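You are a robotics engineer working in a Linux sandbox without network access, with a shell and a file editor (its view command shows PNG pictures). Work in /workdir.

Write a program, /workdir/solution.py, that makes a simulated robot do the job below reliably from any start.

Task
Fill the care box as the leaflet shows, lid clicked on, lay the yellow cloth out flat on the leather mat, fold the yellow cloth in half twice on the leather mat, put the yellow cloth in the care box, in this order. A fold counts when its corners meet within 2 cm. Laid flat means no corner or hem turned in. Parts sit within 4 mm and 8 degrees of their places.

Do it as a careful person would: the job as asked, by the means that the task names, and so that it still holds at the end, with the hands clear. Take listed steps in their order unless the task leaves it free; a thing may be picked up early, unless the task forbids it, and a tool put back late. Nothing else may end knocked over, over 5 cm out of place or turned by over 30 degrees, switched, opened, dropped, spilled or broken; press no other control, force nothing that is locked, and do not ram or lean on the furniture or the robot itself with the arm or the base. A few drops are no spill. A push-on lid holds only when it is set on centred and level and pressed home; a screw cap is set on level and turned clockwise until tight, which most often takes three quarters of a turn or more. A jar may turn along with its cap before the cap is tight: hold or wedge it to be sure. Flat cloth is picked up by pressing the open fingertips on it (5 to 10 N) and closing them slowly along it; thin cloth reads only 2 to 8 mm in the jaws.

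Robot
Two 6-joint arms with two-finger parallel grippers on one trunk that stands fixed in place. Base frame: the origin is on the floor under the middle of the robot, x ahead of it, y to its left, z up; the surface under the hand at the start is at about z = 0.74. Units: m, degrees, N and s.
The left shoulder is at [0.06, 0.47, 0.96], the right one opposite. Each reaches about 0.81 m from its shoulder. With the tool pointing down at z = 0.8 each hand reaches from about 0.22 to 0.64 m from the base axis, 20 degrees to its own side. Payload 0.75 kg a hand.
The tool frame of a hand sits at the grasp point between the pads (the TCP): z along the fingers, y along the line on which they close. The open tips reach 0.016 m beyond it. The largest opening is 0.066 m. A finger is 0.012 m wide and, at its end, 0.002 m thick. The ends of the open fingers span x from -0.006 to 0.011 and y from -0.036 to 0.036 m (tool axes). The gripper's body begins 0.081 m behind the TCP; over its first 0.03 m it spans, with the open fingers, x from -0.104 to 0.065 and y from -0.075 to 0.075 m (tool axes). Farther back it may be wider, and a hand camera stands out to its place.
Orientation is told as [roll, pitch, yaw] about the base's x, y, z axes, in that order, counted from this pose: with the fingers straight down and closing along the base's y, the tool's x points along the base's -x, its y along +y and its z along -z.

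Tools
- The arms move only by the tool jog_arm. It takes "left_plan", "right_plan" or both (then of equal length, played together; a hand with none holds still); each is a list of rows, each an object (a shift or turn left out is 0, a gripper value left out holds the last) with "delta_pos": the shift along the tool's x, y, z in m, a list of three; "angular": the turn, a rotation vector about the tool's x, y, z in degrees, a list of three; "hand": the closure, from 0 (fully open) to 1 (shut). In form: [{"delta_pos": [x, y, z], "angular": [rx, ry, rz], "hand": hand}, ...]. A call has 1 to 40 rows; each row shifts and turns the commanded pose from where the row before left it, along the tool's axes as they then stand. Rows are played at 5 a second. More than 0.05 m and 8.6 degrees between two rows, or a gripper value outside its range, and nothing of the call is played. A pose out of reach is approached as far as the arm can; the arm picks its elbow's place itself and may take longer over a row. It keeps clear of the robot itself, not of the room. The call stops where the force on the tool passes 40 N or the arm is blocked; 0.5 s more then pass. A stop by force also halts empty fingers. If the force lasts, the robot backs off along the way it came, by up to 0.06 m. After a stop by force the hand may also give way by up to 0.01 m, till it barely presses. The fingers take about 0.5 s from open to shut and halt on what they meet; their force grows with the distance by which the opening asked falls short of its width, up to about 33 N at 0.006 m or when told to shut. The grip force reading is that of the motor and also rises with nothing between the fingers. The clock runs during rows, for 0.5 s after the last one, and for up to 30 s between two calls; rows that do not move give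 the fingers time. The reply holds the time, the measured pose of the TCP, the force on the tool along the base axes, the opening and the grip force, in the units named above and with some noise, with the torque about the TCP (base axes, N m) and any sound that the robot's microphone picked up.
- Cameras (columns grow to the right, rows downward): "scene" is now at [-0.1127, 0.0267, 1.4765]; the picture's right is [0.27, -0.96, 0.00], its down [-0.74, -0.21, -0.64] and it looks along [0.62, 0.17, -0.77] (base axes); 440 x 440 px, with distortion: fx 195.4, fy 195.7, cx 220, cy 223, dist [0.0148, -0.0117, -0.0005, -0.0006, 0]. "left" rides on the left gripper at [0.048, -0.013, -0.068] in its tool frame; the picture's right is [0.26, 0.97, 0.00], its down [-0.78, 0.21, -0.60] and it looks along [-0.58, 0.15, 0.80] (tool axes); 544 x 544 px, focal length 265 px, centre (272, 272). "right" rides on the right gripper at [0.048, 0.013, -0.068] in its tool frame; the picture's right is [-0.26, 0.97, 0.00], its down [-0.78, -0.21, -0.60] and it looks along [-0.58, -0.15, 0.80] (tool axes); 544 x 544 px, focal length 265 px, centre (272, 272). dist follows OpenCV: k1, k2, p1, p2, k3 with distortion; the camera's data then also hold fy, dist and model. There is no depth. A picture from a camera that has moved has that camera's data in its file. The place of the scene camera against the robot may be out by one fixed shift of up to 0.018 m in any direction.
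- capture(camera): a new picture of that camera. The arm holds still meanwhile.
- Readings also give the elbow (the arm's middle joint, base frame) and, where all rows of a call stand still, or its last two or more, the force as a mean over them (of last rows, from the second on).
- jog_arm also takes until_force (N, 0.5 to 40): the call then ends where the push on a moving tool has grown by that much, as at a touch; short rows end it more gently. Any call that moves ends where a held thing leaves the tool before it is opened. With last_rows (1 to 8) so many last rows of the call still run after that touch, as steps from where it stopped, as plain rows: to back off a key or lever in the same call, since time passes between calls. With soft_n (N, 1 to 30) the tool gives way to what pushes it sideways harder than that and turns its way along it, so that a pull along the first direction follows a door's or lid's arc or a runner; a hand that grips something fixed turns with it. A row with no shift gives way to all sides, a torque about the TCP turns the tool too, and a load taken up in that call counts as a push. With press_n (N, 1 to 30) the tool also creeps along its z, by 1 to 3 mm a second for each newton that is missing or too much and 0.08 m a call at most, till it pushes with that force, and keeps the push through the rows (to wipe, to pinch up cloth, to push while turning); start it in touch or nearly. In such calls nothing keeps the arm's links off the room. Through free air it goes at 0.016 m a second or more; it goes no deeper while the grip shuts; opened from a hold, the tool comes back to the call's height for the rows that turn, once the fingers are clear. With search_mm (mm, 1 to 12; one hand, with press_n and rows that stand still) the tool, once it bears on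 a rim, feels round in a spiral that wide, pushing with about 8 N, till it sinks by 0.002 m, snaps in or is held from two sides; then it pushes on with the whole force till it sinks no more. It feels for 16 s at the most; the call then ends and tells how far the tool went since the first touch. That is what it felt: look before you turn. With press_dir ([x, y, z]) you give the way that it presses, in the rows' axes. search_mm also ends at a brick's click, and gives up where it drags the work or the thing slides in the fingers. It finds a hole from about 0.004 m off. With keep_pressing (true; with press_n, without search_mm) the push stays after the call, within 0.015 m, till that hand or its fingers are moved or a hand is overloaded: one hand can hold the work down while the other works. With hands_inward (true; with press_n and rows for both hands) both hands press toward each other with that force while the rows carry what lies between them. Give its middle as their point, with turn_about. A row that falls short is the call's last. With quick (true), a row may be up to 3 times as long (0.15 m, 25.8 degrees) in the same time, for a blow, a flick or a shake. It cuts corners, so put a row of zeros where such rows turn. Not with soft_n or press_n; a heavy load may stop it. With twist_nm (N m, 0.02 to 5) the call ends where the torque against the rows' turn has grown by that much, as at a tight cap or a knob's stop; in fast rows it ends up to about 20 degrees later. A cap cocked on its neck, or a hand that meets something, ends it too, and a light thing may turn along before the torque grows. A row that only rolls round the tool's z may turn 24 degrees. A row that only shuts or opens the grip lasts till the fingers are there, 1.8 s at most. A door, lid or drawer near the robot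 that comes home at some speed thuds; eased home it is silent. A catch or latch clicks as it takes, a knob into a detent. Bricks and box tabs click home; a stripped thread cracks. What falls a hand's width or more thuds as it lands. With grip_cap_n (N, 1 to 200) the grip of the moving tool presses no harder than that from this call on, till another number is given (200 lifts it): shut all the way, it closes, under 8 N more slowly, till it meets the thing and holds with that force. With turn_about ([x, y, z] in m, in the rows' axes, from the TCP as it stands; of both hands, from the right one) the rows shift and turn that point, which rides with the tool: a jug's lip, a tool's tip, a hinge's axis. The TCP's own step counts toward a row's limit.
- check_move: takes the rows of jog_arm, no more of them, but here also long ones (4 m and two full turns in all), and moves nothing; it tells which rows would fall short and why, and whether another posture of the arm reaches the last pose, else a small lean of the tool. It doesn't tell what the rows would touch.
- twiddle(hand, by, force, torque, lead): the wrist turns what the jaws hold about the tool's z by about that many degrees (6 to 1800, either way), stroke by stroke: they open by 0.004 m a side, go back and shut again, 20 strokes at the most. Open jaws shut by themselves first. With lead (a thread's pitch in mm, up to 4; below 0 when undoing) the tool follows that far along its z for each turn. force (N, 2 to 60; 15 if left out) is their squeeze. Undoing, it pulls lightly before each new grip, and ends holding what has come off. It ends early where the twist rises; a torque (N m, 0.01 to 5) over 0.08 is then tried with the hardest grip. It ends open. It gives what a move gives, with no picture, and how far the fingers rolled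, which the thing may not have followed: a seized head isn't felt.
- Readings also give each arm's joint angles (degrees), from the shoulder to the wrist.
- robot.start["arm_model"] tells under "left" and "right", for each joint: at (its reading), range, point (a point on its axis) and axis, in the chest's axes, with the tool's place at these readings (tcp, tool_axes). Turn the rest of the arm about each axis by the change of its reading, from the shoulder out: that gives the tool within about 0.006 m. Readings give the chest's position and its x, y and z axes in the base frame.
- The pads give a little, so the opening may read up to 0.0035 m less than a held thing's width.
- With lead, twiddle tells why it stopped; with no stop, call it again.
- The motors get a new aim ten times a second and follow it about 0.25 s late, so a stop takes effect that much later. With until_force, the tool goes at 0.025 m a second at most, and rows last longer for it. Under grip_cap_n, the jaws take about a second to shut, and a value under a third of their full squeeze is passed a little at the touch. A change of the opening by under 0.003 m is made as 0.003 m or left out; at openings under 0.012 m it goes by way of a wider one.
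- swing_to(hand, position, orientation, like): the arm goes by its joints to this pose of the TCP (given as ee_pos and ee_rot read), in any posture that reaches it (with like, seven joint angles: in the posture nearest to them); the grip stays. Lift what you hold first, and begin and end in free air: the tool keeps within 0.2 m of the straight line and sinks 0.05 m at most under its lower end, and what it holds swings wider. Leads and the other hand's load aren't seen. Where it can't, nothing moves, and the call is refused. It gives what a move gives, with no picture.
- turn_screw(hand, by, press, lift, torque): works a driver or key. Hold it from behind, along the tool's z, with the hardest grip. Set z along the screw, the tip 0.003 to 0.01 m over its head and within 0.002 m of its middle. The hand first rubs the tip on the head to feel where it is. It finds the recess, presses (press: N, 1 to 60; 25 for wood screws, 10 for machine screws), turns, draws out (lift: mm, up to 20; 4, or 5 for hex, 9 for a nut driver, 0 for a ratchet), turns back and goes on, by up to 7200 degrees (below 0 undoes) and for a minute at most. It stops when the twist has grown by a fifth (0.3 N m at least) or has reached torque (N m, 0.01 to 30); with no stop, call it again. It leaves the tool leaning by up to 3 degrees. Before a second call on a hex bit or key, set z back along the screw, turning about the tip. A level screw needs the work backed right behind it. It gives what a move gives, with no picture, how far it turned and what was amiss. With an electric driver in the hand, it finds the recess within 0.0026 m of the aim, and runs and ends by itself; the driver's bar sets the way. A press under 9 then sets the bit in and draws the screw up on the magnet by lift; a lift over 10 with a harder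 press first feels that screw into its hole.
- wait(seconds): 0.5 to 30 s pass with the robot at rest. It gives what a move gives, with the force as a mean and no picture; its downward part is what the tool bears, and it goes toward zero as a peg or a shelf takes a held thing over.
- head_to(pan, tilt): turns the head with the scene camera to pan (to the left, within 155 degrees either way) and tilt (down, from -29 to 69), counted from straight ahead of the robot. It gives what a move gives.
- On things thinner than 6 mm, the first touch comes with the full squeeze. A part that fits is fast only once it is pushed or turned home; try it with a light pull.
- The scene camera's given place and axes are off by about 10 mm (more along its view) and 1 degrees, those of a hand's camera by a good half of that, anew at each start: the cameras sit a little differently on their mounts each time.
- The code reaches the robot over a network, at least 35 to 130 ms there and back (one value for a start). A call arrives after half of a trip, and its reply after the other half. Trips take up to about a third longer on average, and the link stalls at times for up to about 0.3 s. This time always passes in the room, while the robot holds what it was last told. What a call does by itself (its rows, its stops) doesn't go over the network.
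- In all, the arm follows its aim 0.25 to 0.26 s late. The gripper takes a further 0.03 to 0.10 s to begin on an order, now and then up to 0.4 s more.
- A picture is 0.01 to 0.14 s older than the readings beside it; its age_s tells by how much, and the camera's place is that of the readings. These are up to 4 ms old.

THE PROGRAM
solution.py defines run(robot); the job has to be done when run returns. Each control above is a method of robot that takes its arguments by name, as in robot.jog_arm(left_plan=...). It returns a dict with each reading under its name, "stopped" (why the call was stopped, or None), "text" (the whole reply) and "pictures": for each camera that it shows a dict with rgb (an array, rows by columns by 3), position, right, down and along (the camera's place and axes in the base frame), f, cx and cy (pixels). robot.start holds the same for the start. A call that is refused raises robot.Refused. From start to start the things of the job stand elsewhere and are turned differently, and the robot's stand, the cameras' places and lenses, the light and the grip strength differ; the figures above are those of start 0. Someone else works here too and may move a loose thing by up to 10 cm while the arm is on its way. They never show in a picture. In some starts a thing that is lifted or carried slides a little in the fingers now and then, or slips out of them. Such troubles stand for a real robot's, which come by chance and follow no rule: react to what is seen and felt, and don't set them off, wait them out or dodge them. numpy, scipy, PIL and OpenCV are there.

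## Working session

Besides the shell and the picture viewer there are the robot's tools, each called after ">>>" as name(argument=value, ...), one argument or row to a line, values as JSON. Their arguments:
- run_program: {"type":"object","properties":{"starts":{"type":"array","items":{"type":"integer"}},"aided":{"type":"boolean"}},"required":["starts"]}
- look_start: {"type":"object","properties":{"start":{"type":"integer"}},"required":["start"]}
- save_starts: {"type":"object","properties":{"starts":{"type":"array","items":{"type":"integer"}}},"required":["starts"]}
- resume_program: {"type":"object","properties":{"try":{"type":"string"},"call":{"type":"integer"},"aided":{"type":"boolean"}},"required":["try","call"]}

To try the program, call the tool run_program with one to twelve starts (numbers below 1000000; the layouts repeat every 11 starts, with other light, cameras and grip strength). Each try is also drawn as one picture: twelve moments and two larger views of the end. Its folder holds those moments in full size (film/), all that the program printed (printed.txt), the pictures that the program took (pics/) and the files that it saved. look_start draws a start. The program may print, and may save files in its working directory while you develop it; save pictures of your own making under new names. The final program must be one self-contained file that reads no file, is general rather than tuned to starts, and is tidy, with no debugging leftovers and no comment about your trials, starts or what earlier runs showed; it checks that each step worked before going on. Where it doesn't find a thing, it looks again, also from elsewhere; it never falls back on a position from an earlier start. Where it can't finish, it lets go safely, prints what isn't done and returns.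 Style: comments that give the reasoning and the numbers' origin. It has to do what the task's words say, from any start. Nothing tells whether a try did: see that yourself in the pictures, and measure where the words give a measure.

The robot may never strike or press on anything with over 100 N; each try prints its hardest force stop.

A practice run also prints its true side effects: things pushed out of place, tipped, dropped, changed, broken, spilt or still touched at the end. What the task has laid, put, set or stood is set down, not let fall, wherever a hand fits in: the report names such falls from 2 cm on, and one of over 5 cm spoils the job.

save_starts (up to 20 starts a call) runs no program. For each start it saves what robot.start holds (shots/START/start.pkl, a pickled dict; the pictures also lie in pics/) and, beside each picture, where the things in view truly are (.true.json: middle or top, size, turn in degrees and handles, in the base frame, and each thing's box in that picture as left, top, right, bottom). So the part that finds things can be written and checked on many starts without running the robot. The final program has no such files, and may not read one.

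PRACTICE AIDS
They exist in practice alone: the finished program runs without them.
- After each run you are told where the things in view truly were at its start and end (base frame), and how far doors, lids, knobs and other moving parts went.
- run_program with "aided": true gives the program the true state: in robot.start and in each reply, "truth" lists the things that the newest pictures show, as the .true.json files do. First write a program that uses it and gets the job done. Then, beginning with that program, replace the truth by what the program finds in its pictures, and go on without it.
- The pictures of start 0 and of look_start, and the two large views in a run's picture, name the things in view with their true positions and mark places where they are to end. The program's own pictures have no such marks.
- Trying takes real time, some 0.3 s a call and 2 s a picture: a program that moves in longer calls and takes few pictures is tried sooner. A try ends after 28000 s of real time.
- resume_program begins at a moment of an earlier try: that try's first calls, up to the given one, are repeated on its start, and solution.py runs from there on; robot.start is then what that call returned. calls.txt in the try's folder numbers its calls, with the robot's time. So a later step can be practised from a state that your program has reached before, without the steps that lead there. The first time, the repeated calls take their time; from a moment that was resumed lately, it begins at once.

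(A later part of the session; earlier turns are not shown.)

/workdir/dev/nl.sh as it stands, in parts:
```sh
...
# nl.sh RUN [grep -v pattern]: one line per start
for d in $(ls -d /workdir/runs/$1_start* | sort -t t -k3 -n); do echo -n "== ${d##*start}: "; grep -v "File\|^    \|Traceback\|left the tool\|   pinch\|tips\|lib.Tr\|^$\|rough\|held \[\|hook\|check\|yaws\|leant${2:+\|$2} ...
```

```bash
cd /workdir; cat src/i_cloth.py | sed -n 420,580p; ls runs | tail -13
```

```text
        return both

    def drape(self, both, back, lean):
        """Lifts the cloth by its middle line, and lays the two hanging halves down together.

        The halves hang 0.13 m low.  The hands first drag their mere ends towards the robot, which
        turns both the same way, and then come down on a curve that keeps them taut.
        """
        body = self.body
        self.carry(both(0, 0.16, 5), step=0.015)
        probe("up")
        self.carry(both(-back, 0.155, lean), step=0.015)
        body.settle(*HANDS, within=0.004, tries=2)
        self.carry(*(both(nearer - back, height, lean) for nearer, height in (
            (0, 0.128), (0.045, 0.118), (0.11, 0.098), (0.16, 0.06), (0.195, 0.012), (0.215, 0.002))), step=0.012)
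        note("   q", [np.round(body.state[h + "_joint angles"][4:]).astype(int).tolist() for h in HANDS], [round(1000 * body.fingertips(h)[2]) for h in HANDS])
        body.set_opening(HANDS, 0.02, 3)
        body.move_both({hand: (pos - 0.03 * axes[:, 2], axes) for hand, (pos, axes) in body.aim.items()},
                       {hand: (pos + [0, -0.07 * body.arms[hand].sign, 0.07], axes) for hand, (pos, axes) in body.aim.items()}, step=0.012)
        body.set_opening(HANDS, MAX_OPEN, grip_cap_n=200)

    def pinch_edge(self, hand, edge, inward, lean):
        """Pinches the cloth at a point of its edge, along that edge.  Returns the hand's pose."""
        body = self.body
        for inside, force in ((INSIDE, 7), (INSIDE + 0.003, 11), (INSIDE + 0.006, 15)):
            if self.pinch(hand, self.touching(hand, edge + inside * inward, bearing(inward), lean), force=force):
                return body.pose(hand)
            self.give_up_grip(hand)
        raise Miss("the cloth's edge was not gripped")

    def fold_once(self, sheet):
        left_side, right_side, left = self.side_grips(sheet)
        held = {"left": self.pinch_edge("left", left_side, -left, 0),
                "right": self.pinch_edge("right", right_side - 0.002 * np.cross(left, UP) - 0.001 * left, left, 24)}
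        self.drape(self.ridge(held), 0.1, 15)
        self.shape = "strip"
        sheet = self.look(self.middle, 0.34, 0.001)
        tell("once", sheet)
        probe("once")
        # Corners that miss each other by 0.02 make the strip 0.01 wider at that end.
        if not (sheet.is_rectangle(0.143, 0.291, 0.016) and sheet.sides[0] < 0.149 and sheet.sides[2] < 0.154 and sheet.share < 0.502):
            raise Miss("the first fold is uneven")
        return sheet

    def turn_to(self, sheet, place, turn, yaw):
        """Turns the folded cloth by some quarter turns, and squares it up at a place."""
        turn += yaw - sheet.yaw
        for _ in range(4):
            self.slide(sheet.centre, at_height(place, sheet.centre[2]), -turn / 2, 1.05 * turn + 4 * np.sign(turn))     # the cloth lags a little
            sheet = self.look(place, 0.36, sheet.centre[2] - self.z)
            tell("spun", sheet)
            turn = yaw - sheet.yaw
            if abs(turn) < 6 and norm((sheet.centre - place)[:2]) < 0.015:
                break
        return sheet

    def moved_end(self, point, corner, left):
        """How the strip's left end, beside the left hand, has moved: its shift to the left and ahead, and its turn.

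        `point` was on the end's edge, and `corner` 0.006 inside it on the first fold.
        """
        view, across, ahead = self.eyes.shoot("left"), np.arange(-0.02, 0.03, 0.0005), np.cross(left, UP)

        def leaves_cloth(start, way):
            line = view.project(start + np.outer(across, way))
            cloth, mat = (sample(view.mask(name), line) > 0.5 for name in ("cloth", "reddish"))
            return across[np.flatnonzero(cloth[:-10] & ~cloth[1:-9] & mat[10:])[:1]]

        found = [(along, edge) for along in np.arange(-0.05, 0.025, 0.005) for edge in leaves_cloth(point + along * ahead, left)]
        if len(found) < 8:
            return 0.0, 0.0, 0.0
        slope, shift = np.polyfit(*np.transpose(found), 1)
        nearer = leaves_cloth(corner + (shift + slope * (corner - point) @ ahead) * left, -ahead)
        note("   EDGE", round(1000 * shift, 1), round(np.degrees(slope), 1), (1000 * nearer).round(1))
        # The edge slants to the left as the strip turns to the left, most often about the near end of the new fold.
        return shift, -nearer[0] if len(nearer) else -slope * CLOTH_SIDE / 2, np.degrees(slope)

    def take_edge(self, sheet, where, step, opening):
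        """Ploughs up the edge that `where` picks on a sheet, as (point, inward).  Returns the sheet as it lay."""
        for lower in (0.0, -0.001, 0.0015):
            if self.plough(*where(sheet), step + lower, opening):
                return sheet
            self.give_up_grip("left")
            sheet = self.look(sheet.centre, 0.34, sheet.centre[2] - self.z)
        raise Miss("the folded cloth was not gripped")

    def fold_twice(self, sheet):
        """Takes both layers at the right end and lays them on the left end."""
        sheet = self.take_edge(sheet, lambda now: (now.edge(now.corners[1] - 0.07 * now.ahead, -now.left), now.left), 0.0035, 0.05)
        body, left, ahead, self.shape = self.body, sheet.left, sheet.ahead, "packet"
        probe("shut")
        snap("shut")
        start, axes = body.fingertips("left"), body.pose("left")[1]
        end = sheet.edge(sheet.corners[2] - 0.067 * ahead, left)
        goal = end - 0.042 * left + 0.016 * UP

        def on_arc(t, lean):
            tips = start + (goal - start) * (1 - np.cos(np.pi * t)) / 2 + 0.08 * np.sin(np.pi * t) * UP
            turned = rot(-np.radians(lean) * ahead) @ axes
            return {"left": (tips - TIP * turned[:, 2], turned)}

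        # The lean in mid-air tips the loose corners over to the proper side.
        self.carry(*(on_arc(t, np.interp(t, [0, 0.45, 0.6], [0, 45, 0])) for t in np.linspace(0.05, 1, 20)), step=0.015)
        # The lower half may have been dragged along.  With the hand turned a little, its near corner is in the picture.
        pos, turned = on_arc(1, 0)["left"]
        self.carry({"left": (pos, about_z(12) @ turned)})
        body.settle("left", within=0.002, tries=2)
        probe("landed")
        snap("landed")
        shift, along, turn = self.moved_end(end, sheet.edge(end - 0.006 * left, -ahead), left)
        goal = goal + shift * left + (along + np.radians(turn) * 0.042) * ahead
        left, ahead, axes = (about_z(turn) @ way for way in (left, ahead, axes))
        self.carry(on_arc(1, 0), on_arc(1, 49), step=0.01)
        self.unhand("left", left)
        sheet = self.look(sheet.centre + 0.07 * left, 0.28, 0.004)
        probe("mid")
        tell("laid", sheet)
        sheet = self.smooth(sheet)
        tell("twice", sheet)
        probe("end")
        if not self.is_packet(sheet):
            raise Miss("the second fold is uneven")
        return sheet

    def is_packet(self, sheet):
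        """Halves that lie 0.02 askew at their corners cover a twentieth more than a quarter of the cloth."""
        return sheet.is_rectangle(0.145, 0.145, 0.02) and 0.225 < sheet.share < 0.262

    def fold(self):
        for _ in range(4):
            try:
                return self.fold_twice(self.fold_once(self.lay_out()))
            except Miss as miss:
                self.recover(miss)
        raise Trouble("the cloth is not folded")

    # -- into the box ------------------------------------------------------------
    def stow(self, sheet):
        """Drags the cloth into the tray by its first fold: held at any other edge, its layers shift."""
        tray = placed(self.eyes.find_box(), [*TRAY, BOX_FLOOR - BOX_HEIGHT])
        place = np.array([tray[0], self.middle[1] + 0.03, sheet.centre[2]])
        sheet = self.turn_to(sheet, place, -90, 0)
        probe("turned")
        sheet = self.take_edge(sheet, lambda now: (now.edge(now.centre, now.left), -now.left), 0.003, 0.045)
        probe("shut")
        way = [[tray[0], sheet.centre[1] + 0.09, self.z + 0.042], tray + [0, -0.09, 0.04], tray + [0, -0.02, 0.035], tray + [0, 0.045, 0.017]]
        self.carry(*({"left": at_tips(point, attitude(0))} for point in way), step=0.015)
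        self.let_go(["left"], 0.03, 0.0)
        for _ in range(3):
            sheet = self.look(tray, 0.28, tray[2] - self.z + 0.005)
            tell("stowed", sheet)
            gap = at_height(tray - sheet.centre, 0)
            if norm(gap) < 0.012:
                break
            start = sheet.centre + 0.03 * unit(gap)
            self.slide(start, start + gap, -90)
        probe("stowed")
        if abs((sheet.outline - tray) @ about_z(self.eyes.box[3]))[:, :2].max() > TRAY_SIZE[0] / 2:
            raise Trouble("the cloth does not lie in the tray")
159_start9
160_start22
160_start23
160_start24
160_start25
160_start26
160_start27
160_start28
160_start29
160_start30
160_start31
160_start32
160_start33
```

```bash
cd /workdir; cat dev/n2.sh; for s in 22 23 25 26; do echo "== $s"; grep -n -A200 'rough' runs/160_start$s/printed.txt | cut -c1-260 | head -70; done
```

```text
#!/bin/bash
# n2.sh RUN pattern [tail]: chosen notes, one line per start
for d in $(ls -d /workdir/runs/$1_start* | sort -t t -k3 -n); do echo -n "== ${d##*start}: "; grep "$2" $d/notes.txt | tail -${3:-20} | sed 's/, /,/g; s/  */ /g; s/^[0-9]* //; s/^\(once\|twice\|spun\|flat\).*TRUE/\1/; s/width 0.0*/w/; s/^P //'"; s/'//g" | cut -c1-120 | tr '\n' '|'; echo; done
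== 22
== 23
== 25
== 26
```

```bash
cd /workdir; ls runs/160_start22; for s in 22 23 25 26; do echo "== $s"; grep -A200 'rough' runs/160_start$s/notes.txt | sed 's/, /,/g; s/  */ /g' | cut -c1-230 | head -70; done
```

```text
calls.txt
data.pkl
film
film.png
notes.txt
pics
printed.txt
solution.py
== 22
301 rough [ 0.395 -0.157 0.748] 0.21 heap
310 tips [[489.0,-225.0],[320.0,-149.0]]
314 take left [320.0,-146.0] True [22,-79]
321 pinch left [ 0.2 -2.7 -0.8] 31 0
322 width 0.0
327 take left [291.0,-172.0] True [37,-66]
334 pinch left [ 1.6 -3.8 -2.1] 34 0
335 width 0.002
339 take right [464.0,-236.0] True [117,-156]
346 pinch right [ 4.4 2.1 -1.6] 0 0
347 width 0.0022
347 yaws {'right': np.float64(-89.99999999999997),'left': np.float64(-90.0)}
350 lying 0.69
360 hidden
377 flat 0.953 [283,288,292,289] [415,400] [101,99,100,95] [425,179] -2 TRUE 0.97 z751 [284,291,292,294,403,418]
397 taut 0.963 [285,291,293,290] [407,412] [102,102,99,95] [435,178] 0 TRUE 0.97 z749 [412,416]
416 pinch left [-3.7 -0.1 0.4] 0 2
417 width 0.0022
438 pinch right [ 1. -2.2 1.3] 24 2
439 width 0.002
441 P up A [429,332] D [-3,1] CB [-18,-3] 912
444 q [[-40,15,-12],[-12,19,-22]] [748,750]
454 once 0.487 [142,294,146,290] [327,323] [90,100,95,97] [388,182] 2 TRUE 0.51 z753 [1,2]
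455 P once A [456,329] D [-1,1] CB [2,0] 753
461 pinch left [ 0.7 -1. -1.4] 4 0
462 width 0.0055
463 P shut A [457,330] D [-2,1] CB [-1,-1] 766
469 P landed A [451,335] D [-2,0] B [-3,-74,20] C [-4,-74,12] 779
472 EDGE 0.5 5.2 []
484 P mid A [451,335] D [-2,0] B [-5,-3,3] C [-5,-7,3] 757
484 laid 0.243 [149,143,145,144] [204,207] [98,93,93,95] [387,254] 8 TRUE 0.27 z757 [2,4,4,6,8,9]
491 pin [ 6. 10. 6.] 42
507 twice 0.230 [145,141,143,139] [205,196] [98,91,92,95] [392,255] 6 TRUE 0.25 z757 [1,2,2,4,6,6]
508 P end A [460,334] D [-1,0] B [-1,-2,2] C [0,-6,2] 757
527 spun 0.232 [141,143,139,144] [193,207] [98,94,99,98] [421,207] -9 TRUE 0.25 z757 [2,3]
541 spun 0.232 [141,142,139,145] [193,207] [97,95,100,97] [420,206] 4 TRUE 0.25 z757 [2,2]
542 P turned A [501,136] D [0,2] B [-2,2,2] C [-6,0,2] 757
547 pinch left [ 1. 0.6 -1. ] 4 0
548 width 0.0051
549 P shut A [510,128] D [0,2] B [-3,2,2] C [-6,-1,2] 766
559 stowed 0.238 [145,142,140,148] [199,208] [97,90,98,99] [415,501] 5 TRUE 0.25 z759 [1,2,3,4,5,7]
560 P stowed A [499,433] D [-2,0] B [-3,1,2] C [-7,0,2] 759
561 ALL DONE
== 23
289 rough [ 0.4 -0.154 0.748] 0.21 heap
298 tips [[494.0,-220.0],[325.0,-147.0]]
302 take left [324.0,-146.0] True [22,-78]
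309 pinch left [ 0.7 -6.4 0.7] 31 0
310 width 0.0023
314 take right [484.0,-176.0] True [122,-151]
320 pinch right [ 0.7 -0.6 -2.7] 0 0
321 width 0.0018
321 yaws {'right': np.float64(-90.00000000000001),'left': np.float64(-89.99999999999999)}
324 lying 0.67
334 hidden
351 hidden
354 flat 0.970 [287,285,296,283] [412,401] [111,106,92,103] [427,178] -3 TRUE 0.98 z750 [283,284,288,293,401,410]
376 hidden
379 taut 0.972 [289,285,296,285] [406,411] [112,105,93,104] [433,176] -1 TRUE 0.97 z751 [405,410]
397 pinch left [-0.8 -1.5 1.1] 0 2
398 width 0.0021
411 pinch right [ 0.6 -0.3 0.3] 24 1
412 width 0.002
414 P up A [443,326] D [-5,-1] CB [-12,-5] 910
417 q [[-40,14,-16],[-5,23,-22]] [748,749]
427 once 0.494 [146,287,148,291] [328,320] [98,112,97,98] [389,180] 0 TRUE 0.5 z751 [1,3]
428 P once A [464,320] D [-3,1] CB [-1,-1] 751
435 pinch left [ 0.6 -0.2 -0.5] 4 0
436 width 0.0046
437 P shut A [464,320] D [-3,1] CB [-13,2] 764
443 P landed A [463,316] D [-4,0] B [-14,-57,4] C [-24,-28,33] 784
446 EDGE -6.0 1.2 [1.]
458 P mid A [463,315] D [-4,1] B [-15,-50,12] C [-19,-17,8] 768
458 laid 0.246 [150,143,146,142] [203,208] [99,93,95,97] [388,247] 3 TRUE 0.26 z768 [4,23,25,33,52,52]
465 pin [ 4. 10. 6.] 41
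481 twice 0.247 [148,137,154,140] [205,205] [103,93,109,98] [391,246] 3 TRUE 0.25 z763 [2,12,14,27,28,28]
482 P end A [463,315] D [-2,0] B [-4,-28,2] C [11,-5,1] 763
500 spun 0.243 [135,153,137,141] [197,203] [102,112,104,105] [412,214] -5 TRUE 0.26 z762 [2,14]
501 P turned A [479,131] D [0,2] B [-28,7,3] C [-8,-11,0] 762
508 pinch left [ 0.8 -0.9 -0.6] 4 0
509 width 0.0036
510 P shut A [505,138] D [0,2] B [-28,-1,4] C [-6,-16,1] 777
520 stowed 0.246 [183,149,129,163] [236,201] [20,120,123,100] [418,493] 7 TRUE 0.24 z766 [10,11,21,25,25,29]
534 stowed 0.247 [140,150,134,148] [200,205] [100,114,119,102] [415,508] 7 TRUE 0.25 z765 [10,11,21,24,24,28]
535 P stowed A [506,454] D [-5,-9] B [-28,-4,3] C [-9,-19,1] 765
536 ALL DONE
== 25
325 rough [ 0.39 -0.154 0.747] 0.21 heap
334 tips [[489.0,-223.0],[319.0,-148.0]]
338 take left [317.0,-149.0] True [23,-79]
345 pinch left [ 0.3 -5.8 4.8] 31 0
346 width 0.0021
350 take right [475.0,-220.0] True [126,-157]
357 pinch right [ 3.9 2.7 -0.6] 0 0
358 width 0.0021
358 yaws {'right': np.float64(-90.00000000000003),'left': np.float64(-90.0)}
361 lying 0.66
386 flat 0.976 [285,290,292,288] [416,400] [102,105,100,106] [424,180] -3 TRUE 0.97 z749 [283,286,293,293,399,417]
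407 taut 0.974 [287,292,290,287] [406,411] [103,110,100,105] [432,178] 0 TRUE 0.98 z749 [407,410]
421 pinch left [-1. -0.1 1.6] 0 1
422 STOP 422 in row 6 (left hand): the held thing left the tool
423 width 0.0018
436 pinch right [-0. -2.2 1.5] 24 1
437 width 0.0021
439 P up A [434,328] D [-5,-3] CB [-15,-4] 910
442 q [[-43,12,-5],[-5,20,-25]] [749,750]
452 once 0.494 [143,294,147,291] [329,324] [91,103,97,95] [383,180] 0 TRUE 0.5 z756 [3,3]
453 P once A [458,324] D [-3,-1] CB [3,-1] 756
459 pinch left [ 0.4 -0.3 3.2] 4 0
461 width 0.0072
462 P shut A [460,331] D [-3,-1] CB [1,-1] 765
468 P landed A [462,332] D [-2,-1] B [-59,-50,1] C [-16,-37,10] 769
471 EDGE 11.3 -1.9 [-3.5]
483 P mid A [463,338] D [-3,-1] B [-57,-51,1] C [-9,-40,2] 760
483 laid 0.275 [151,160,145,161] [215,222] [96,93,99,96] [384,262] 0 TRUE 0.29 z760 [3,39,41,49,74,76]
489 pin [ 4. 11. 5.] 43
505 twice 0.259 [146,155,139,157] [215,207] [99,92,97,98] [388,261] 3 TRUE 0.27 z759 [1,34,34,74,86,87]
506 P end A [465,336] D [-1,0] B [-63,-60,0] C [6,-33,-1] 759
524 spun 0.260 [154,140,155,142] [203,215] [101,97,102,100] [412,214] -11 TRUE 0.27 z758 [1,37]
538 spun 0.262 [152,141,154,144] [203,215] [101,99,104,100] [417,208] 0 TRUE 0.27 z758 [1,36]
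539 P turned A [502,133] D [0,1] B [-61,62,0] C [-35,-8,0] 758
552 pinch left [2.5 1. 0.4] 4 1
553 width 0.003
554 P shut A [506,126] D [0,0] B [-63,61,0] C [-35,-7,0] 775
564 stowed 0.264 [158,137,156,147] [209,214] [97,100,102,103] [407,504] 4 TRUE 0.28 z766 [3,30,32,71,88,88]
565 P stowed A [498,431] D [-2,-2] B [-66,58,1] C [-32,-4,1] 766
566 ALL DONE
== 26
288 rough [ 0.405 -0.157 0.748] 0.21 heap
297 tips [[499.0,-226.0],[330.0,-150.0]]
301 take left [332.0,-151.0] True [22,-79]
308 pinch left [ 3.5 -5. 1.3] 34 0
309 width 0.0021
313 take right [489.0,-225.0] True [118,-155]
320 pinch right [-0.4 0.1 -1.6] 0 0
321 width 0.0021
321 yaws {'right': np.float64(-90.00000000000003),'left': np.float64(-90.0)}
324 lying 0.65
348 flat 0.969 [284,289,292,287] [415,399] [100,105,100,107] [440,180] -4 TRUE 0.98 z749 [284,287,293,294,401,418]
369 taut 0.964 [286,291,289,288] [404,412] [100,104,100,105] [445,179] 0 TRUE 0.97 z748 [408,414]
387 pinch left [-1.5 2.6 0.5] 0 2
388 STOP 388 in row 6 (left hand): the held thing left the tool
389 width 0.0016
409 pinch right [ 0.6 -0.6 1.4] 24 2
410 width 0.0021
412 P up A [433,332] D [-1,-1] CB [-13,0] 911
415 q [[-42,16,-14],[-5,23,-26]] [749,751]
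425 once 0.491 [142,293,147,292] [328,325] [88,103,102,95] [397,180] 2 TRUE 0.5 z754 [3,7]
426 P once A [455,326] D [-6,3] CB [3,1] 754
433 pinch left [-0.9 -0.1 -0. ] 4 0
434 width 0.0021
435 P shut A [455,326] D [-5,3] CB [3,-2] 758
441 P landed A [452,332] D [-6,2] B [-19,-62,40] C [-9,-63,28] 792
444 EDGE 3.0 3.1 []
456 P mid A [452,332] D [-6,2] B [-22,-56,38] C [-9,-50,29] 786
456 laid 0.231 [152,138,147,128] [192,208] [103,90,103,96] [394,261] 6 TRUE 0.24 z786 [6,14,51,52,60,60]
476 pin [ 5. 10. 5.] 43
494 twice 0.245 [149,142,162,128] [213,198] [102,90,90,97] [394,250] 4 TRUE 0.26 z785 [7,20,24,30,36,41]
495 P end A [447,316] D [-6,3] B [-18,31,0] C [17,10,1] 785
513 spun 0.243 [139,162,130,145] [194,213] [93,101,95,100] [419,213] 0 TRUE 0.26 z774 [6,19]
514 P turned A [470,145] D [3,5] B [32,15,0] C [7,-18,1] 774
519 pinch left [ 0.7 0.9 -0.7] 4 0
520 width 0.0046
521 P shut A [494,150] D [1,6] B [28,20,0] C [10,-16,2] 773
531 stowed 0.253 [196,177,126,159] [217,242] [7,13,94,98] [415,481] -1 TRUE 0.26 z778 [19,20,22,28,37,46]
546 stowed 0.248 [147,153,126,150] [195,212] [92,96,92,98] [415,506] 4 TRUE 0.26 z777 [19,21,22,31,41,49]
547 P stowed A [480,458] D [-12,-15] B [27,15,0] C [8,-21,1] 777
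548 ALL DONE
```

```bash
cd /workdir; for s in 28 30 31 33; do echo "== $s"; grep -A200 'rough' runs/160_start$s/notes.txt | sed 's/, /,/g; s/  */ /g; s/np.float64//g' | cut -c1-200 | head -75; cat runs/160_start$s/printed.txt | tail -8; done
```

```text
== 28
314 rough [ 0.398 -0.156 0.749] 0.21 heap
323 tips [[492.0,-225.0],[323.0,-149.0]]
327 take left [324.0,-147.0] True [22,-79]
334 pinch left [ 2.9 -7.5 0.2] 32 0
335 width 0.002
339 take right [484.0,-228.0] True [121,-152]
345 pinch right [-0.2 -0.2 -2.4] 0 0
346 width 0.002
346 yaws {'right': (-90.00000000000004),'left': (-90.0)}
349 lying 0.62
374 flat 0.924 [287,285,256,288] [389,399] [98,105,110,96] [438,180] -5 TRUE 0.92 z760 [227,283,287,289,366,400]
395 taut 0.943 [291,291,268,289] [392,413] [100,104,105,98] [434,175] 0 TRUE 0.95 z762 [370,413]
415 taut 0.936 [289,291,267,288] [388,414] [100,103,107,100] [436,170] 0 TRUE 0.93 z762 [367,414]
417 rough [0.434 0.17 0.749] 0.94 sheet
426 tips [[292.0,29.0],[584.0,26.0],[293.0,320.0]]
429 take left [292.0,320.0] True [4,-87]
436 pinch left [ 0.6 -0.4 0. ] 0 0
437 width 0.002
440 take right [292.0,27.0] True [3,90]
446 pinch right [ 1.7 3.4 -0.2] 1 0
447 width 0.002
447 yaws {'right': (90.0),'left': (-90.0)}
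450 lying 0.57
475 flat 0.982 [289,292,294,291] [411,413] [101,104,98,95] [432,168] 0 TRUE 0.99 z747 [290,292,293,293,412,414]
496 taut 0.983 [289,294,293,292] [410,415] [101,101,96,95] [438,177] 1 TRUE 0.98 z748 [412,416]
510 pinch left [ 1.3 -2. 0.7] 0 1
511 width 0.002
532 pinch right [ 0.4 -4.5 1.3] 24 2
533 width 0.002
535 P up A [436,325] D [-1,2] CB [-19,-1] 910
538 q [[-43,15,-6],[-5,20,-29]] [749,752]
548 once 0.494 [144,295,145,296] [330,327] [92,104,100,91] [390,176] 3 TRUE 0.5 z756 [1,4]
549 P once A [453,323] D [-3,3] CB [1,1] 756
556 pinch left [-0.5 -0.7 -1.2] 4 0
558 width 0.0061
559 P shut A [453,323] D [-3,3] CB [0,1] 763
565 P landed A [441,340] D [-2,2] B [7,-64,14] C [2,-40,13] 780
568 EDGE 13.7 6.3 [9.]
580 P mid A [442,340] D [-2,2] B [2,-1,11] C [5,-26,5] 765
580 laid 0.252 [148,143,152,143] [207,208] [101,98,98,102] [382,263] 7 TRUE 0.27 z765 [2,3,5,25,26,29]
587 pin [5. 9. 7.] 44
603 twice 0.248 [146,142,151,141] [208,202] [100,99,115,99] [387,268] 5 TRUE 0.26 z762 [3,3,6,13,16,19]
604 P end A [451,343] D [-3,1] B [3,-1,4] C [12,-11,3] 762
622 spun 0.252 [144,150,141,144] [201,209] [99,116,106,102] [420,212] -2 TRUE 0.26 z762 [2,4]
623 P turned A [487,136] D [1,2] B [-2,-3,5] C [-14,-12,2] 762
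630 pinch left [ 1.1 -1.3 -0.9] 4 0
631 width 0.0054
632 P shut A [490,128] D [2,2] B [-1,-3,5] C [-12,-11,3] 773
642 stowed 0.254 [147,144,142,149] [203,209] [97,111,113,103] [417,502] 2 TRUE 0.27 z766 [1,4,4,9,12,13]
643 P stowed A [495,433] D [-3,-3] B [-1,0,4] C [-10,-8,3] 766
644 ALL DONE
== 30
357 rough [ 0.393 -0.101 0.749] 0.21 heap
366 tips [[489.0,-172.0],[320.0,-96.0]]
370 take left [320.0,-96.0] True [24,-79]
377 pinch left [ 1.3 -4.3 1. ] 17 0
378 STOP 378 in row 6 (left hand): the held thing left the tool
379 width 0.0021
383 take right [483.0,-171.0] True [127,-146]
384 SHORT [('right',[474.0,-142.0,833.0],[457.0,-154.0,790.0])]
384 the hand's way was blocked; trying again
387 SHORT [('right',[483.0,-172.0,804.0],[474.0,-142.0,833.0])]
388 SHORT [('left',[354.0,26.0,807.0],[351.0,25.0,810.0]),('right',[491.0,-199.0,807.0],[516.0,-222.0,824.0])]
393 rough [ 0.378 -0.042 0.749] 0.16 heap
402 tips []
406 take left [383.0,45.0] True [-138,127]
413 pinch left [ 4. -3.6 1.1] 0 0
414 width 0.0053
430 tips []
440 take left [306.0,388.0] True [15,-65]
446 pinch left [ 0.9 -0.2 0.7] 0 0
447 width 0.0032
463 tips [[461.0,163.0],[440.0,245.0]]
467 take left [441.0,245.0] True [-157,117]
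474 pinch left [-0.7 -0.7 2.4] 0 0
475 width 0.0018
491 tips []
495 take left [292.0,348.0] True [41,-67]
502 pinch left [ 3. -1.1 0.4] 0 0
503 width 0.0028
510 no pair of the cloth's corners was found; trying again
514 rough [0.398 0.225 0.749] 0.32 heap
523 tips []
533 a corner of the cloth was lost from sight; trying again
538 rough [0.398 0.225 0.749] 0.32 heap
547 tips []
557 a corner of the cloth was lost from sight; trying again
562 rough [0.398 0.225 0.749] 0.32 heap
571 tips []
581 take left [342.0,340.0] True [-35,-104]
587 pinch left [ 0.9 -0.9 2.3] 0 0
588 STOP 588 in row 6 (left hand): the held thing left the tool
589 width 0.0018
605 tips [[376.0,113.0]]
609 take left [376.0,112.0] True [79,-4]
616 pinch left [ 4.2 -1.3 2.4] 0 0
617 width 0.0018
633 tips [[298.0,156.0]]
637 take left [299.0,154.0] True [109,19]
644 pinch left [ 0.3 -2.8 1.1] 0 0
645 STOP 645 in row 6 (left hand): the held thing left the tool
646 width 0.0018
662 tips []
666 take left [394.0,356.0] True [-60,180]
678 pinch left [-2.4 0.9 0.8] 0 1
679 width 0.0021
686 no pair of the cloth's corners was found; trying again
690 rough [0.356 0.227 0.749] 0.31 heap
699 tips [[438.0,199.0]]
703 take left [440.0,199.0] True [-121,149]
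709 pinch left [ 3.4 -2.8 1.3] 0 0
710 width 0.0024
726 tips []
736 a corner of the cloth was lost from sight; trying again
739 Traceback (most recent call last):
 File "/workdir/dev/ex.py",line 66,in run
 try: go(x)
 ~~^^^
 File "/workdir/dev/t_w.py",line 9,in go
 c.stow(c.fold()); x.b.park(); note('ALL DONE')
 ~~~~~~^^
 File "/workdir/src/i_cloth.py",line 551,in fold
 return self.fold_twice(self.fold_once(self.lay_out()))
 ~~~~~~~~~~~~^^
 File "/workdir/src/i_cloth.py",line 381,in lay_out
 raise Trouble("the cloth does not lie flat")
lib.Trouble: the cloth does not lie flat
Trouble('the cloth does not lie flat')
== 31
296 rough [ 0.397 -0.157 0.747] 0.21 heap
305 tips [[491.0,-227.0],[323.0,-151.0]]
309 take left [325.0,-150.0] True [22,-79]
316 pinch left [ 2.2 -5.7 1. ] 33 0
317 width 0.002
321 take right [481.0,-233.0] True [121,-152]
326 pinch right [ 2.3 0.1 -1.6] 0 0
327 width 0.002
327 yaws {'right': (-90.00000000000001),'left': (-90.0)}
330 lying 0.66
340 hidden
359 flat 0.959 [283,289,291,286] [415,397] [98,102,99,103] [432,177] -1 TRUE 0.97 z749 [283,286,292,293,399,418]
381 taut 0.961 [283,292,287,288] [404,409] [101,104,100,103] [441,177] 0 TRUE 0.96 z750 [407,410]
395 pinch left [ 0.6 -1.6 0.8] 0 1
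396 width 0.002
415 pinch right [-1.7 0.2 1.1] 24 2
416 width 0.0018
418 P up A [439,331] D [-4,-3] CB [-2,0] 910
421 q [[-39,16,-16],[-8,21,-25]] [747,754]
431 once 0.489 [143,295,145,287] [327,323] [92,101,96,100] [395,178] 0 TRUE 0.5 z757 [3,4]
432 P once A [460,326] D [-3,-3] CB [2,-2] 757
439 pinch left [ 0.1 -0. 0.6] 4 0
441 width 0.0082
442 P shut A [460,326] D [-3,-2] CB [3,2] 766
448 P landed A [458,334] D [-3,-2] B [-19,-64,25] C [-20,-56,10] 785
451 EDGE 9.5 -4.9 [-14.5]
463 P mid A [458,334] D [-3,-2] B [0,-8,14] C [-5,-58,2] 775
463 laid 0.252 [154,151,145,134] [196,216] [109,90,103,96] [395,260] 0 TRUE 0.26 z775 [4,7,8,50,56,58]
482 pin [ 6. 10. 5.] 43
498 twice 0.259 [151,134,166,136] [208,208] [109,90,100,98] [398,249] -2 TRUE 0.27 z762 [3,26,29,29,45,46]
499 P end A [461,323] D [-2,-2] B [22,-19,4] C [14,-44,0] 762
499 the second fold is uneven; trying again
504 rough [0.396 0.248 0.747] 0.26 packet
513 tips [[487.0,305.0],[321.0,320.0]]
517 take left [490.0,305.0] True [-105,165]
524 pinch left [ 1.6 -0.6 2. ] 0 0
525 width 0.003
541 tips [[495.0,115.0],[233.0,294.0],[350.0,358.0]]
550 a corner of the cloth was lost from sight; trying again
555 rough [0.356 0.196 0.747] 0.47 heap
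564 tips [[495.0,115.0],[233.0,294.0],[350.0,357.0]]
573 a corner of the cloth was lost from sight; trying again
578 rough [0.356 0.196 0.747] 0.47 heap
587 tips [[374.0,37.0],[495.0,115.0],[232.0,293.0],[351.0,357.0]]
596 a corner of the cloth was lost from sight; trying again
601 rough [0.356 0.196 0.747] 0.47 heap
610 tips [[496.0,115.0],[232.0,293.0],[350.0,356.0]]
619 a corner of the cloth was lost from sight; trying again
624 rough [0.356 0.196 0.747] 0.47 heap
633 tips [[374.0,37.0],[495.0,115.0],[233.0,293.0],[350.0,357.0]]
642 a corner of the cloth was lost from sight; trying again
647 rough [0.356 0.196 0.747] 0.47 heap
656 tips [[495.0,115.0],[232.0,294.0],[350.0,357.0]]
665 a corner of the cloth was lost from sight; trying again
668 Traceback (most recent call last):
 File "/workdir/dev/ex.py",line 66,in run
 try: go(x)
 ~~^^^
 File "/workdir/dev/t_w.py",line 9,in go
 c.stow(c.fold()); x.b.park(); note('ALL DONE')
 ~~~~~~^^
 File "/workdir/src/i_cloth.py",line 551,in fold
 return self.fold_twice(self.fold_once(self.lay_out()))
 ~~~~~~~~~~~~^^
 File "/workdir/src/i_cloth.py",line 381,in lay_out
 raise Trouble("the cloth does not lie flat")
lib.Trouble: the cloth does not lie flat

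Trouble('the cloth does not lie flat')
== 33
310 rough [ 0.396 -0.157 0.747] 0.21 heap
319 tips [[488.0,-226.0],[319.0,-150.0]]
323 take left [320.0,-147.0] True [22,-79]
330 pinch left [ 0.5 -5. -0.1] 31 0
331 width 0.002
335 take right [475.0,-233.0] True [121,-155]
341 pinch right [ 0.7 0.1 -2.2] 0 0
342 width 0.002
342 yaws {'right': (-90.00000000000001),'left': (-90.0)}
345 lying 0.68
369 flat 0.959 [281,291,295,284] [417,396] [104,100,93,103] [428,177] -2 TRUE 0.96 z751 [282,286,292,292,397,417]
390 taut 0.971 [284,291,294,288] [409,409] [104,102,93,104] [431,182] 0 TRUE 0.97 z749 [410,412]
397 pinch left [ 0.2 -1.7 1.5] 0 0
398 STOP 398 in row 6 (left hand): the held thing left the tool
399 width 0.0018
419 pinch right [-0.5 3. 1.1] 24 2
420 width 0.0018
422 P up A [439,335] D [-8,-6] CB [-25,-3] 910
426 q [[-43,12,-9],[-12,22,-22]] [748,747]
436 once 0.487 [138,294,148,289] [326,323] [93,103,92,94] [391,183] 0 TRUE 0.49 z755 [3,3]
437 P once A [464,326] D [-3,0] CB [2,-2] 755
451 pinch left [ 1.3 -0. -0.9] 4 1
452 width 0.0057
453 P shut A [465,327] D [-4,-1] CB [0,-3] 766
459 P landed A [453,342] D [-2,-1] B [-1,-85,7] C [0,-86,5] 779
462 EDGE 14.1 2.2 []
474 P mid A [453,343] D [-2,-2] B [7,-5,-1] C [6,-10,-1] 759
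474 laid 0.251 [150,140,151,143] [204,210] [97,94,111,98] [385,268] 4 TRUE 0.27 z759 [3,5,9,9,11,12]
495 pin [ 4. 11. 7.] 44
512 twice 0.243 [148,142,145,141] [207,201] [96,92,114,98] [388,267] 4 TRUE 0.27 z763 [3,5,11,13,15,16]
513 P end A [459,342] D [-3,-1] B [8,-7,1] C [9,-12,1] 763
531 spun 0.245 [138,151,142,145] [198,209] [97,110,100,96] [423,214] 0 TRUE 0.26 z763 [2,7]
532 P turned A [500,141] D [-1,2] B [-7,-8,1] C [-14,-10,1] 763
539 pinch left [ 1.2 -0.7 0.3] 4 0
540 width 0.0055
541 P shut A [514,143] D [-2,3] B [-7,-9,1] C [-14,-12,1] 774
551 stowed 0.240 [149,135,144,149] [200,207] [96,98,91,102] [412,501] 3 TRUE 0.25 z771 [4,5,5,7,10,13]
552 P stowed A [496,436] D [-4,1] B [-6,-4,0] C [-11,-6,0] 771
553 ALL DONE
```

```bash
cd /workdir; for s in 24 27 29 32; do echo "== $s"; grep -A200 'rough' runs/160_start$s/notes.txt | sed 's/, /,/g; s/  */ /g; s/np.float64//g' | grep -v 'pinch\|hidden\| q ' | cut -c1-160 | head -52; grep -v '^[0-9]' runs/160_start$s/printed.txt | tail -8; done
```

```text
== 24
304 rough [ 0.403 -0.16 0.747] 0.21 heap
313 tips [[498.0,-230.0],[329.0,-154.0]]
317 take left [328.0,-152.0] True [21,-79]
325 STOP 325 in row 6 (left hand): the held thing left the tool
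326 width 0.0019
330 take right [489.0,-242.0] True [124,-149]
338 width 0.0021
338 yaws {'right': (-89.99999999999997),'left': (-90.0)}
341 lying 0.67
367 flat 0.959 [284,288,290,287] [415,396] [98,104,99,103] [437,179] -2 TRUE 0.97 z749 [285,288,291,292,398,419]
389 taut 0.970 [287,290,290,289] [409,408] [100,104,99,105] [446,178] 0 TRUE 0.98 z748 [412,412]
402 width 0.0019
417 width 0.0019
419 P up A [441,336] D [-2,-1] CB [-21,-2] 910
432 once 0.488 [140,293,144,291] [327,322] [89,96,103,98] [400,179] 1 TRUE 0.5 z755 [4,4]
433 P once A [458,330] D [-4,-1] CB [4,-1] 755
433 FORCED RESET
435 rough [0.399 0.178 0.747] 0.49 strip
454 spun 0.485 [146,294,148,280] [324,321] [102,96,93,94] [431,164] -14 TRUE 0.5 z757 [3,4]
467 spun 0.492 [147,296,148,286] [326,327] [102,93,93,93] [438,170] -1 TRUE 0.5 z754 [3,4]
470 take left [366.0,317.0] True [0,-87]
476 width 0.0021
479 take right [358.0,30.0] True [-8,89]
487 width 0.0022
487 yaws {'right': (90.0),'left': (-90.0)}
490 lying 0.23
491 the cloth did not open; trying again
499 rough [0.395 0.172 0.747] 0.31 sheet
508 tips [[437.0,325.0]]
512 take left [438.0,325.0] True [-87,-178]
520 width 0.0019
536 tips []
540 take left [350.0,328.0] True [-13,-102]
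548 width 0.0024
564 tips [[536.0,116.0]]
568 take left [535.0,118.0] True [-132,141]
576 width 0.0025
592 tips [[391.0,98.0]]
596 take left [388.0,100.0] True [92,4]
604 width 0.0019
611 no pair of the cloth's corners was found; trying again
615 rough [0.394 0.176 0.747] 0.29 heap
624 tips []
628 take left [384.0,328.0] True [-67,-147]
636 width 0.0029
652 tips []
656 take left [375.0,319.0] True [-96,-168]
662 width 0.0021
678 tips []
688 take left [320.0,329.0] False [-28,-108]
694 width 0.0022
710 tips []
Trouble('the cloth does not lie flat')
== 27
292 rough [ 0.399 -0.155 0.747] 0.21 heap
301 tips [[495.0,-224.0],[326.0,-149.0]]
305 take left [325.0,-148.0] True [24,-79]
313 width 0.0021
317 take right [483.0,-228.0] True [120,-154]
325 width 0.0021
325 yaws {'right': (-90.0),'left': (-90.0)}
328 lying 0.65
357 flat 0.967 [284,291,291,287] [415,400] [102,102,102,105] [429,181] -3 TRUE 0.97 z749 [284,288,291,294,401,418]
379 taut 0.972 [286,293,290,289] [408,411] [104,102,100,103] [437,181] 0 TRUE 0.97 z749 [410,412]
386 width 0.0021
401 width 0.0019
403 P up A [428,331] D [-3,-2] CB [-24,-1] 908
416 once 0.492 [143,296,146,291] [329,325] [86,101,98,95] [391,186] 1 TRUE 0.5 z753 [3,4]
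417 P once A [458,332] D [-4,-2] CB [3,-1] 753
417 FORCED RESET
419 rough [0.389 0.185 0.747] 0.49 strip
438 spun 0.490 [144,287,147,291] [325,322] [100,100,92,98] [433,175] -8 TRUE 0.5 z752 [2,3]
453 spun 0.493 [144,289,147,293] [327,324] [100,100,92,98] [430,176] -7 TRUE 0.5 z752 [3,4]
468 spun 0.494 [144,291,146,292] [327,325] [100,101,92,98] [430,174] -5 TRUE 0.5 z752 [3,3]
471 take left [370.0,328.0] True [-6,-95]
477 width 0.0027
480 take right [347.0,40.0] True [-8,87]
488 width 0.0025
488 yaws {'right': (90.0),'left': (-90.0)}
491 lying 0.19
492 the cloth did not open; trying again
501 rough [0.39 0.177 0.747] 0.33 sheet
510 tips []
517 take left [436.0,321.0] True [-83,177]
524 width 0.0022
540 tips []
544 take left [323.0,335.0] True [-17,-95]
552 width 0.002
568 tips [[342.0,90.0],[395.0,78.0]]
572 take left [397.0,79.0] True [63,0]
580 width 0.004
596 tips [[450.0,267.0]]
600 take left [452.0,267.0] True [-139,110]
608 width 0.0023
615 no pair of the cloth's corners was found; trying again
619 rough [0.367 0.219 0.747] 0.36 heap
628 tips []
638 a corner of the cloth was lost from sight; trying again
643 rough [0.367 0.22 0.747] 0.36 heap
652 tips []
662 a corner of the cloth was lost from sight; trying again
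667 rough [0.367 0.219 0.747] 0.36 heap
676 tips []
686 a corner of the cloth was lost from sight; trying again
691 rough [0.367 0.219 0.747] 0.36 heap
700 tips []
Trouble('the cloth does not lie flat')
== 29
296 rough [ 0.4 -0.155 0.746] 0.21 heap
305 tips [[497.0,-227.0],[328.0,-149.0]]
309 take left [326.0,-149.0] True [23,-80]
317 width 0.0
322 take left [304.0,-168.0] True [35,-67]
330 width 0.0019
331 SHORT [('left',[331.0,-174.0,761.0],[358.0,-105.0,813.0])]
335 take right [484.0,-233.0] True [126,-147]
343 width 0.0022
343 yaws {'right': (-89.99999999999999),'left': (-90.0)}
346 lying 0.68
371 flat 0.964 [285,288,293,289] [417,400] [102,106,93,102] [432,180] -2 TRUE 0.97 z751 [285,289,291,293,401,418]
391 taut 0.954 [285,290,289,286] [405,409] [103,107,93,102] [443,178] 0 TRUE 0.95 z750 [405,411]
397 width 0.0022
408 width 0.0022
410 P up A [429,326] D [-6,-4] CB [-22,-13] 910
423 once 0.489 [138,291,147,290] [328,319] [85,123,91,98] [392,172] 1 TRUE 0.5 z763 [4,13]
424 P once A [454,318] D [-2,-3] CB [-12,-6] 763
424 FORCED RESET
426 rough [0.391 0.175 0.746] 0.49 strip
445 spun 0.498 [144,285,145,290] [324,319] [95,105,103,121] [433,176] 7 TRUE 0.5 z761 [3,14]
457 spun 0.499 [144,287,147,289] [326,319] [96,103,102,119] [435,175] 7 TRUE 0.5 z760 [2,14]
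471 spun 0.499 [143,289,146,289] [327,319] [95,103,103,118] [436,174] -1 TRUE 0.5 z760 [2,13]
480 take left [368.0,315.0] False [5,-75]
488 width 0.0022
491 take right [358.0,32.0] True [-4,90]
506 width 0.0026
506 yaws {'right': (90.0),'left': (-90.0)}
509 lying 0.53
538 flat 0.952 [234,299,291,290] [413,374] [100,133,93,100] [431,178] -3 TRUE 0.95 z757 [212,256,291,293,315,415]
551 SHORT [('right',[289.0,-393.0,1084.0],[330.0,-420.0,1080.0])]
558 taut 0.936 [228,306,286,289] [405,379] [100,123,96,100] [444,180] 2 TRUE 0.94 z757 [407,317]
579 taut 0.917 [228,304,282,285] [397,380] [102,125,95,99] [452,180] 4 TRUE 0.92 z757 [399,318]
581 rough [0.448 0.18 0.746] 0.92 sheet
590 tips [[322.0,29.0],[300.0,312.0],[581.0,333.0]]
593 take left [299.0,314.0] True [6,-86]
600 width 0.0022
603 take right [323.0,24.0] True [7,94]
611 width 0.0022
611 yaws {'right': (90.0),'left': (-90.0)}
614 lying 0.54
643 flat 0.978 [283,291,292,286] [407,407] [106,114,95,97] [436,170] 0 TRUE 0.98 z750 [289,289,291,293,410,412]
665 taut 0.964 [282,291,287,287] [400,410] [107,113,96,98] [444,174] 0 TRUE 0.96 z750 [404,414]
686 STOP 686 in row 6 (left hand): the held thing left the tool
687 width 0.0019
702 width 0.0019
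704 P up A [428,25] D [9,1] CB [13,-2] 910
718 once 0.490 [140,297,142,294] [330,325] [89,105,101,95] [399,174] 4 TRUE 0.5 z753 [3,4]
719 P once A [469,31] D [-1,-3] CB [2,-4] 753
740 width 0.0017
741 P shut A [460,37] D [-9,-3] CB [2,-4] 760
747 P landed A [486,177] D [-102,76] CB [-1,-3] 780
Trouble('the cloth does not lie flat')
== 32
287 rough [ 0.398 -0.157 0.747] 0.21 heap
296 tips [[493.0,-226.0],[322.0,-151.0]]
300 take left [323.0,-148.0] True [22,-79]
308 width 0.0
313 take left [303.0,-158.0] True [27,-76]
321 width 0.002
322 SHORT [('left',[328.0,-170.0,759.0],[356.0,-103.0,811.0])]
326 take right [462.0,-244.0] True [106,-163]
334 STOP 334 in row 6 (right hand): the held thing left the tool
335 width 0.0019
335 yaws {'right': (-89.99999999999997),'left': (-90.0)}
338 lying 0.64
364 flat 0.961 [283,290,295,286] [417,398] [99,106,96,100] [430,179] -2 TRUE 0.97 z751 [284,288,292,293,400,418]
384 taut 0.964 [285,292,291,288] [408,409] [102,109,96,102] [440,178] 1 TRUE 0.96 z750 [409,411]
398 width 0.0021
406 width 0.002
408 P up A [450,329] D [-15,0] CB [-22,-4] 910
421 once 0.491 [141,293,147,294] [331,323] [84,102,93,96] [388,179] 2 TRUE 0.51 z756 [3,4]
422 P once A [455,326] D [-4,1] CB [2,-2] 756
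422 FORCED RESET
424 rough [0.388 0.18 0.747] 0.48 strip
443 spun 0.484 [144,293,145,276] [322,316] [96,103,96,101] [421,165] -16 TRUE 0.5 z757 [3,3]
456 spun 0.488 [144,291,145,284] [324,320] [95,104,95,100] [428,170] -2 TRUE 0.49 z755 [3,4]
459 take left [361.0,316.0] True [0,-96]
467 width 0.0027
470 take right [351.0,31.0] True [-2,92]
478 width 0.0022
478 yaws {'right': (90.0),'left': (-90.0)}
481 lying 0.24
482 the cloth did not open; trying again
491 rough [0.39 0.189 0.747] 0.32 sheet
500 tips [[424.0,22.0],[460.0,310.0]]
504 take left [462.0,310.0] True [-102,173]
512 width 0.0022
528 tips [[358.0,64.0]]
538 take left [360.0,63.0] False [89,9]
554 width 0.0097
570 tips [[504.0,146.0]]
574 take left [504.0,145.0] True [-137,138]
582 width 0.0026
598 tips []
602 take left [340.0,322.0] True [-31,-150]
610 STOP 610 in row 6 (left hand): the held thing left the tool
611 width 0.0
616 take left [379.0,316.0] True [-108,159]
624 width 0.0021
631 no pair of the cloth's corners was found; trying again
635 rough [0.382 0.208 0.747] 0.41 heap
644 tips [[299.0,301.0]]
648 take left [299.0,300.0] True [76,-16]
657 width 0.0086
673 tips [[502.0,134.0]]
Trouble('the cloth does not lie flat')
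```

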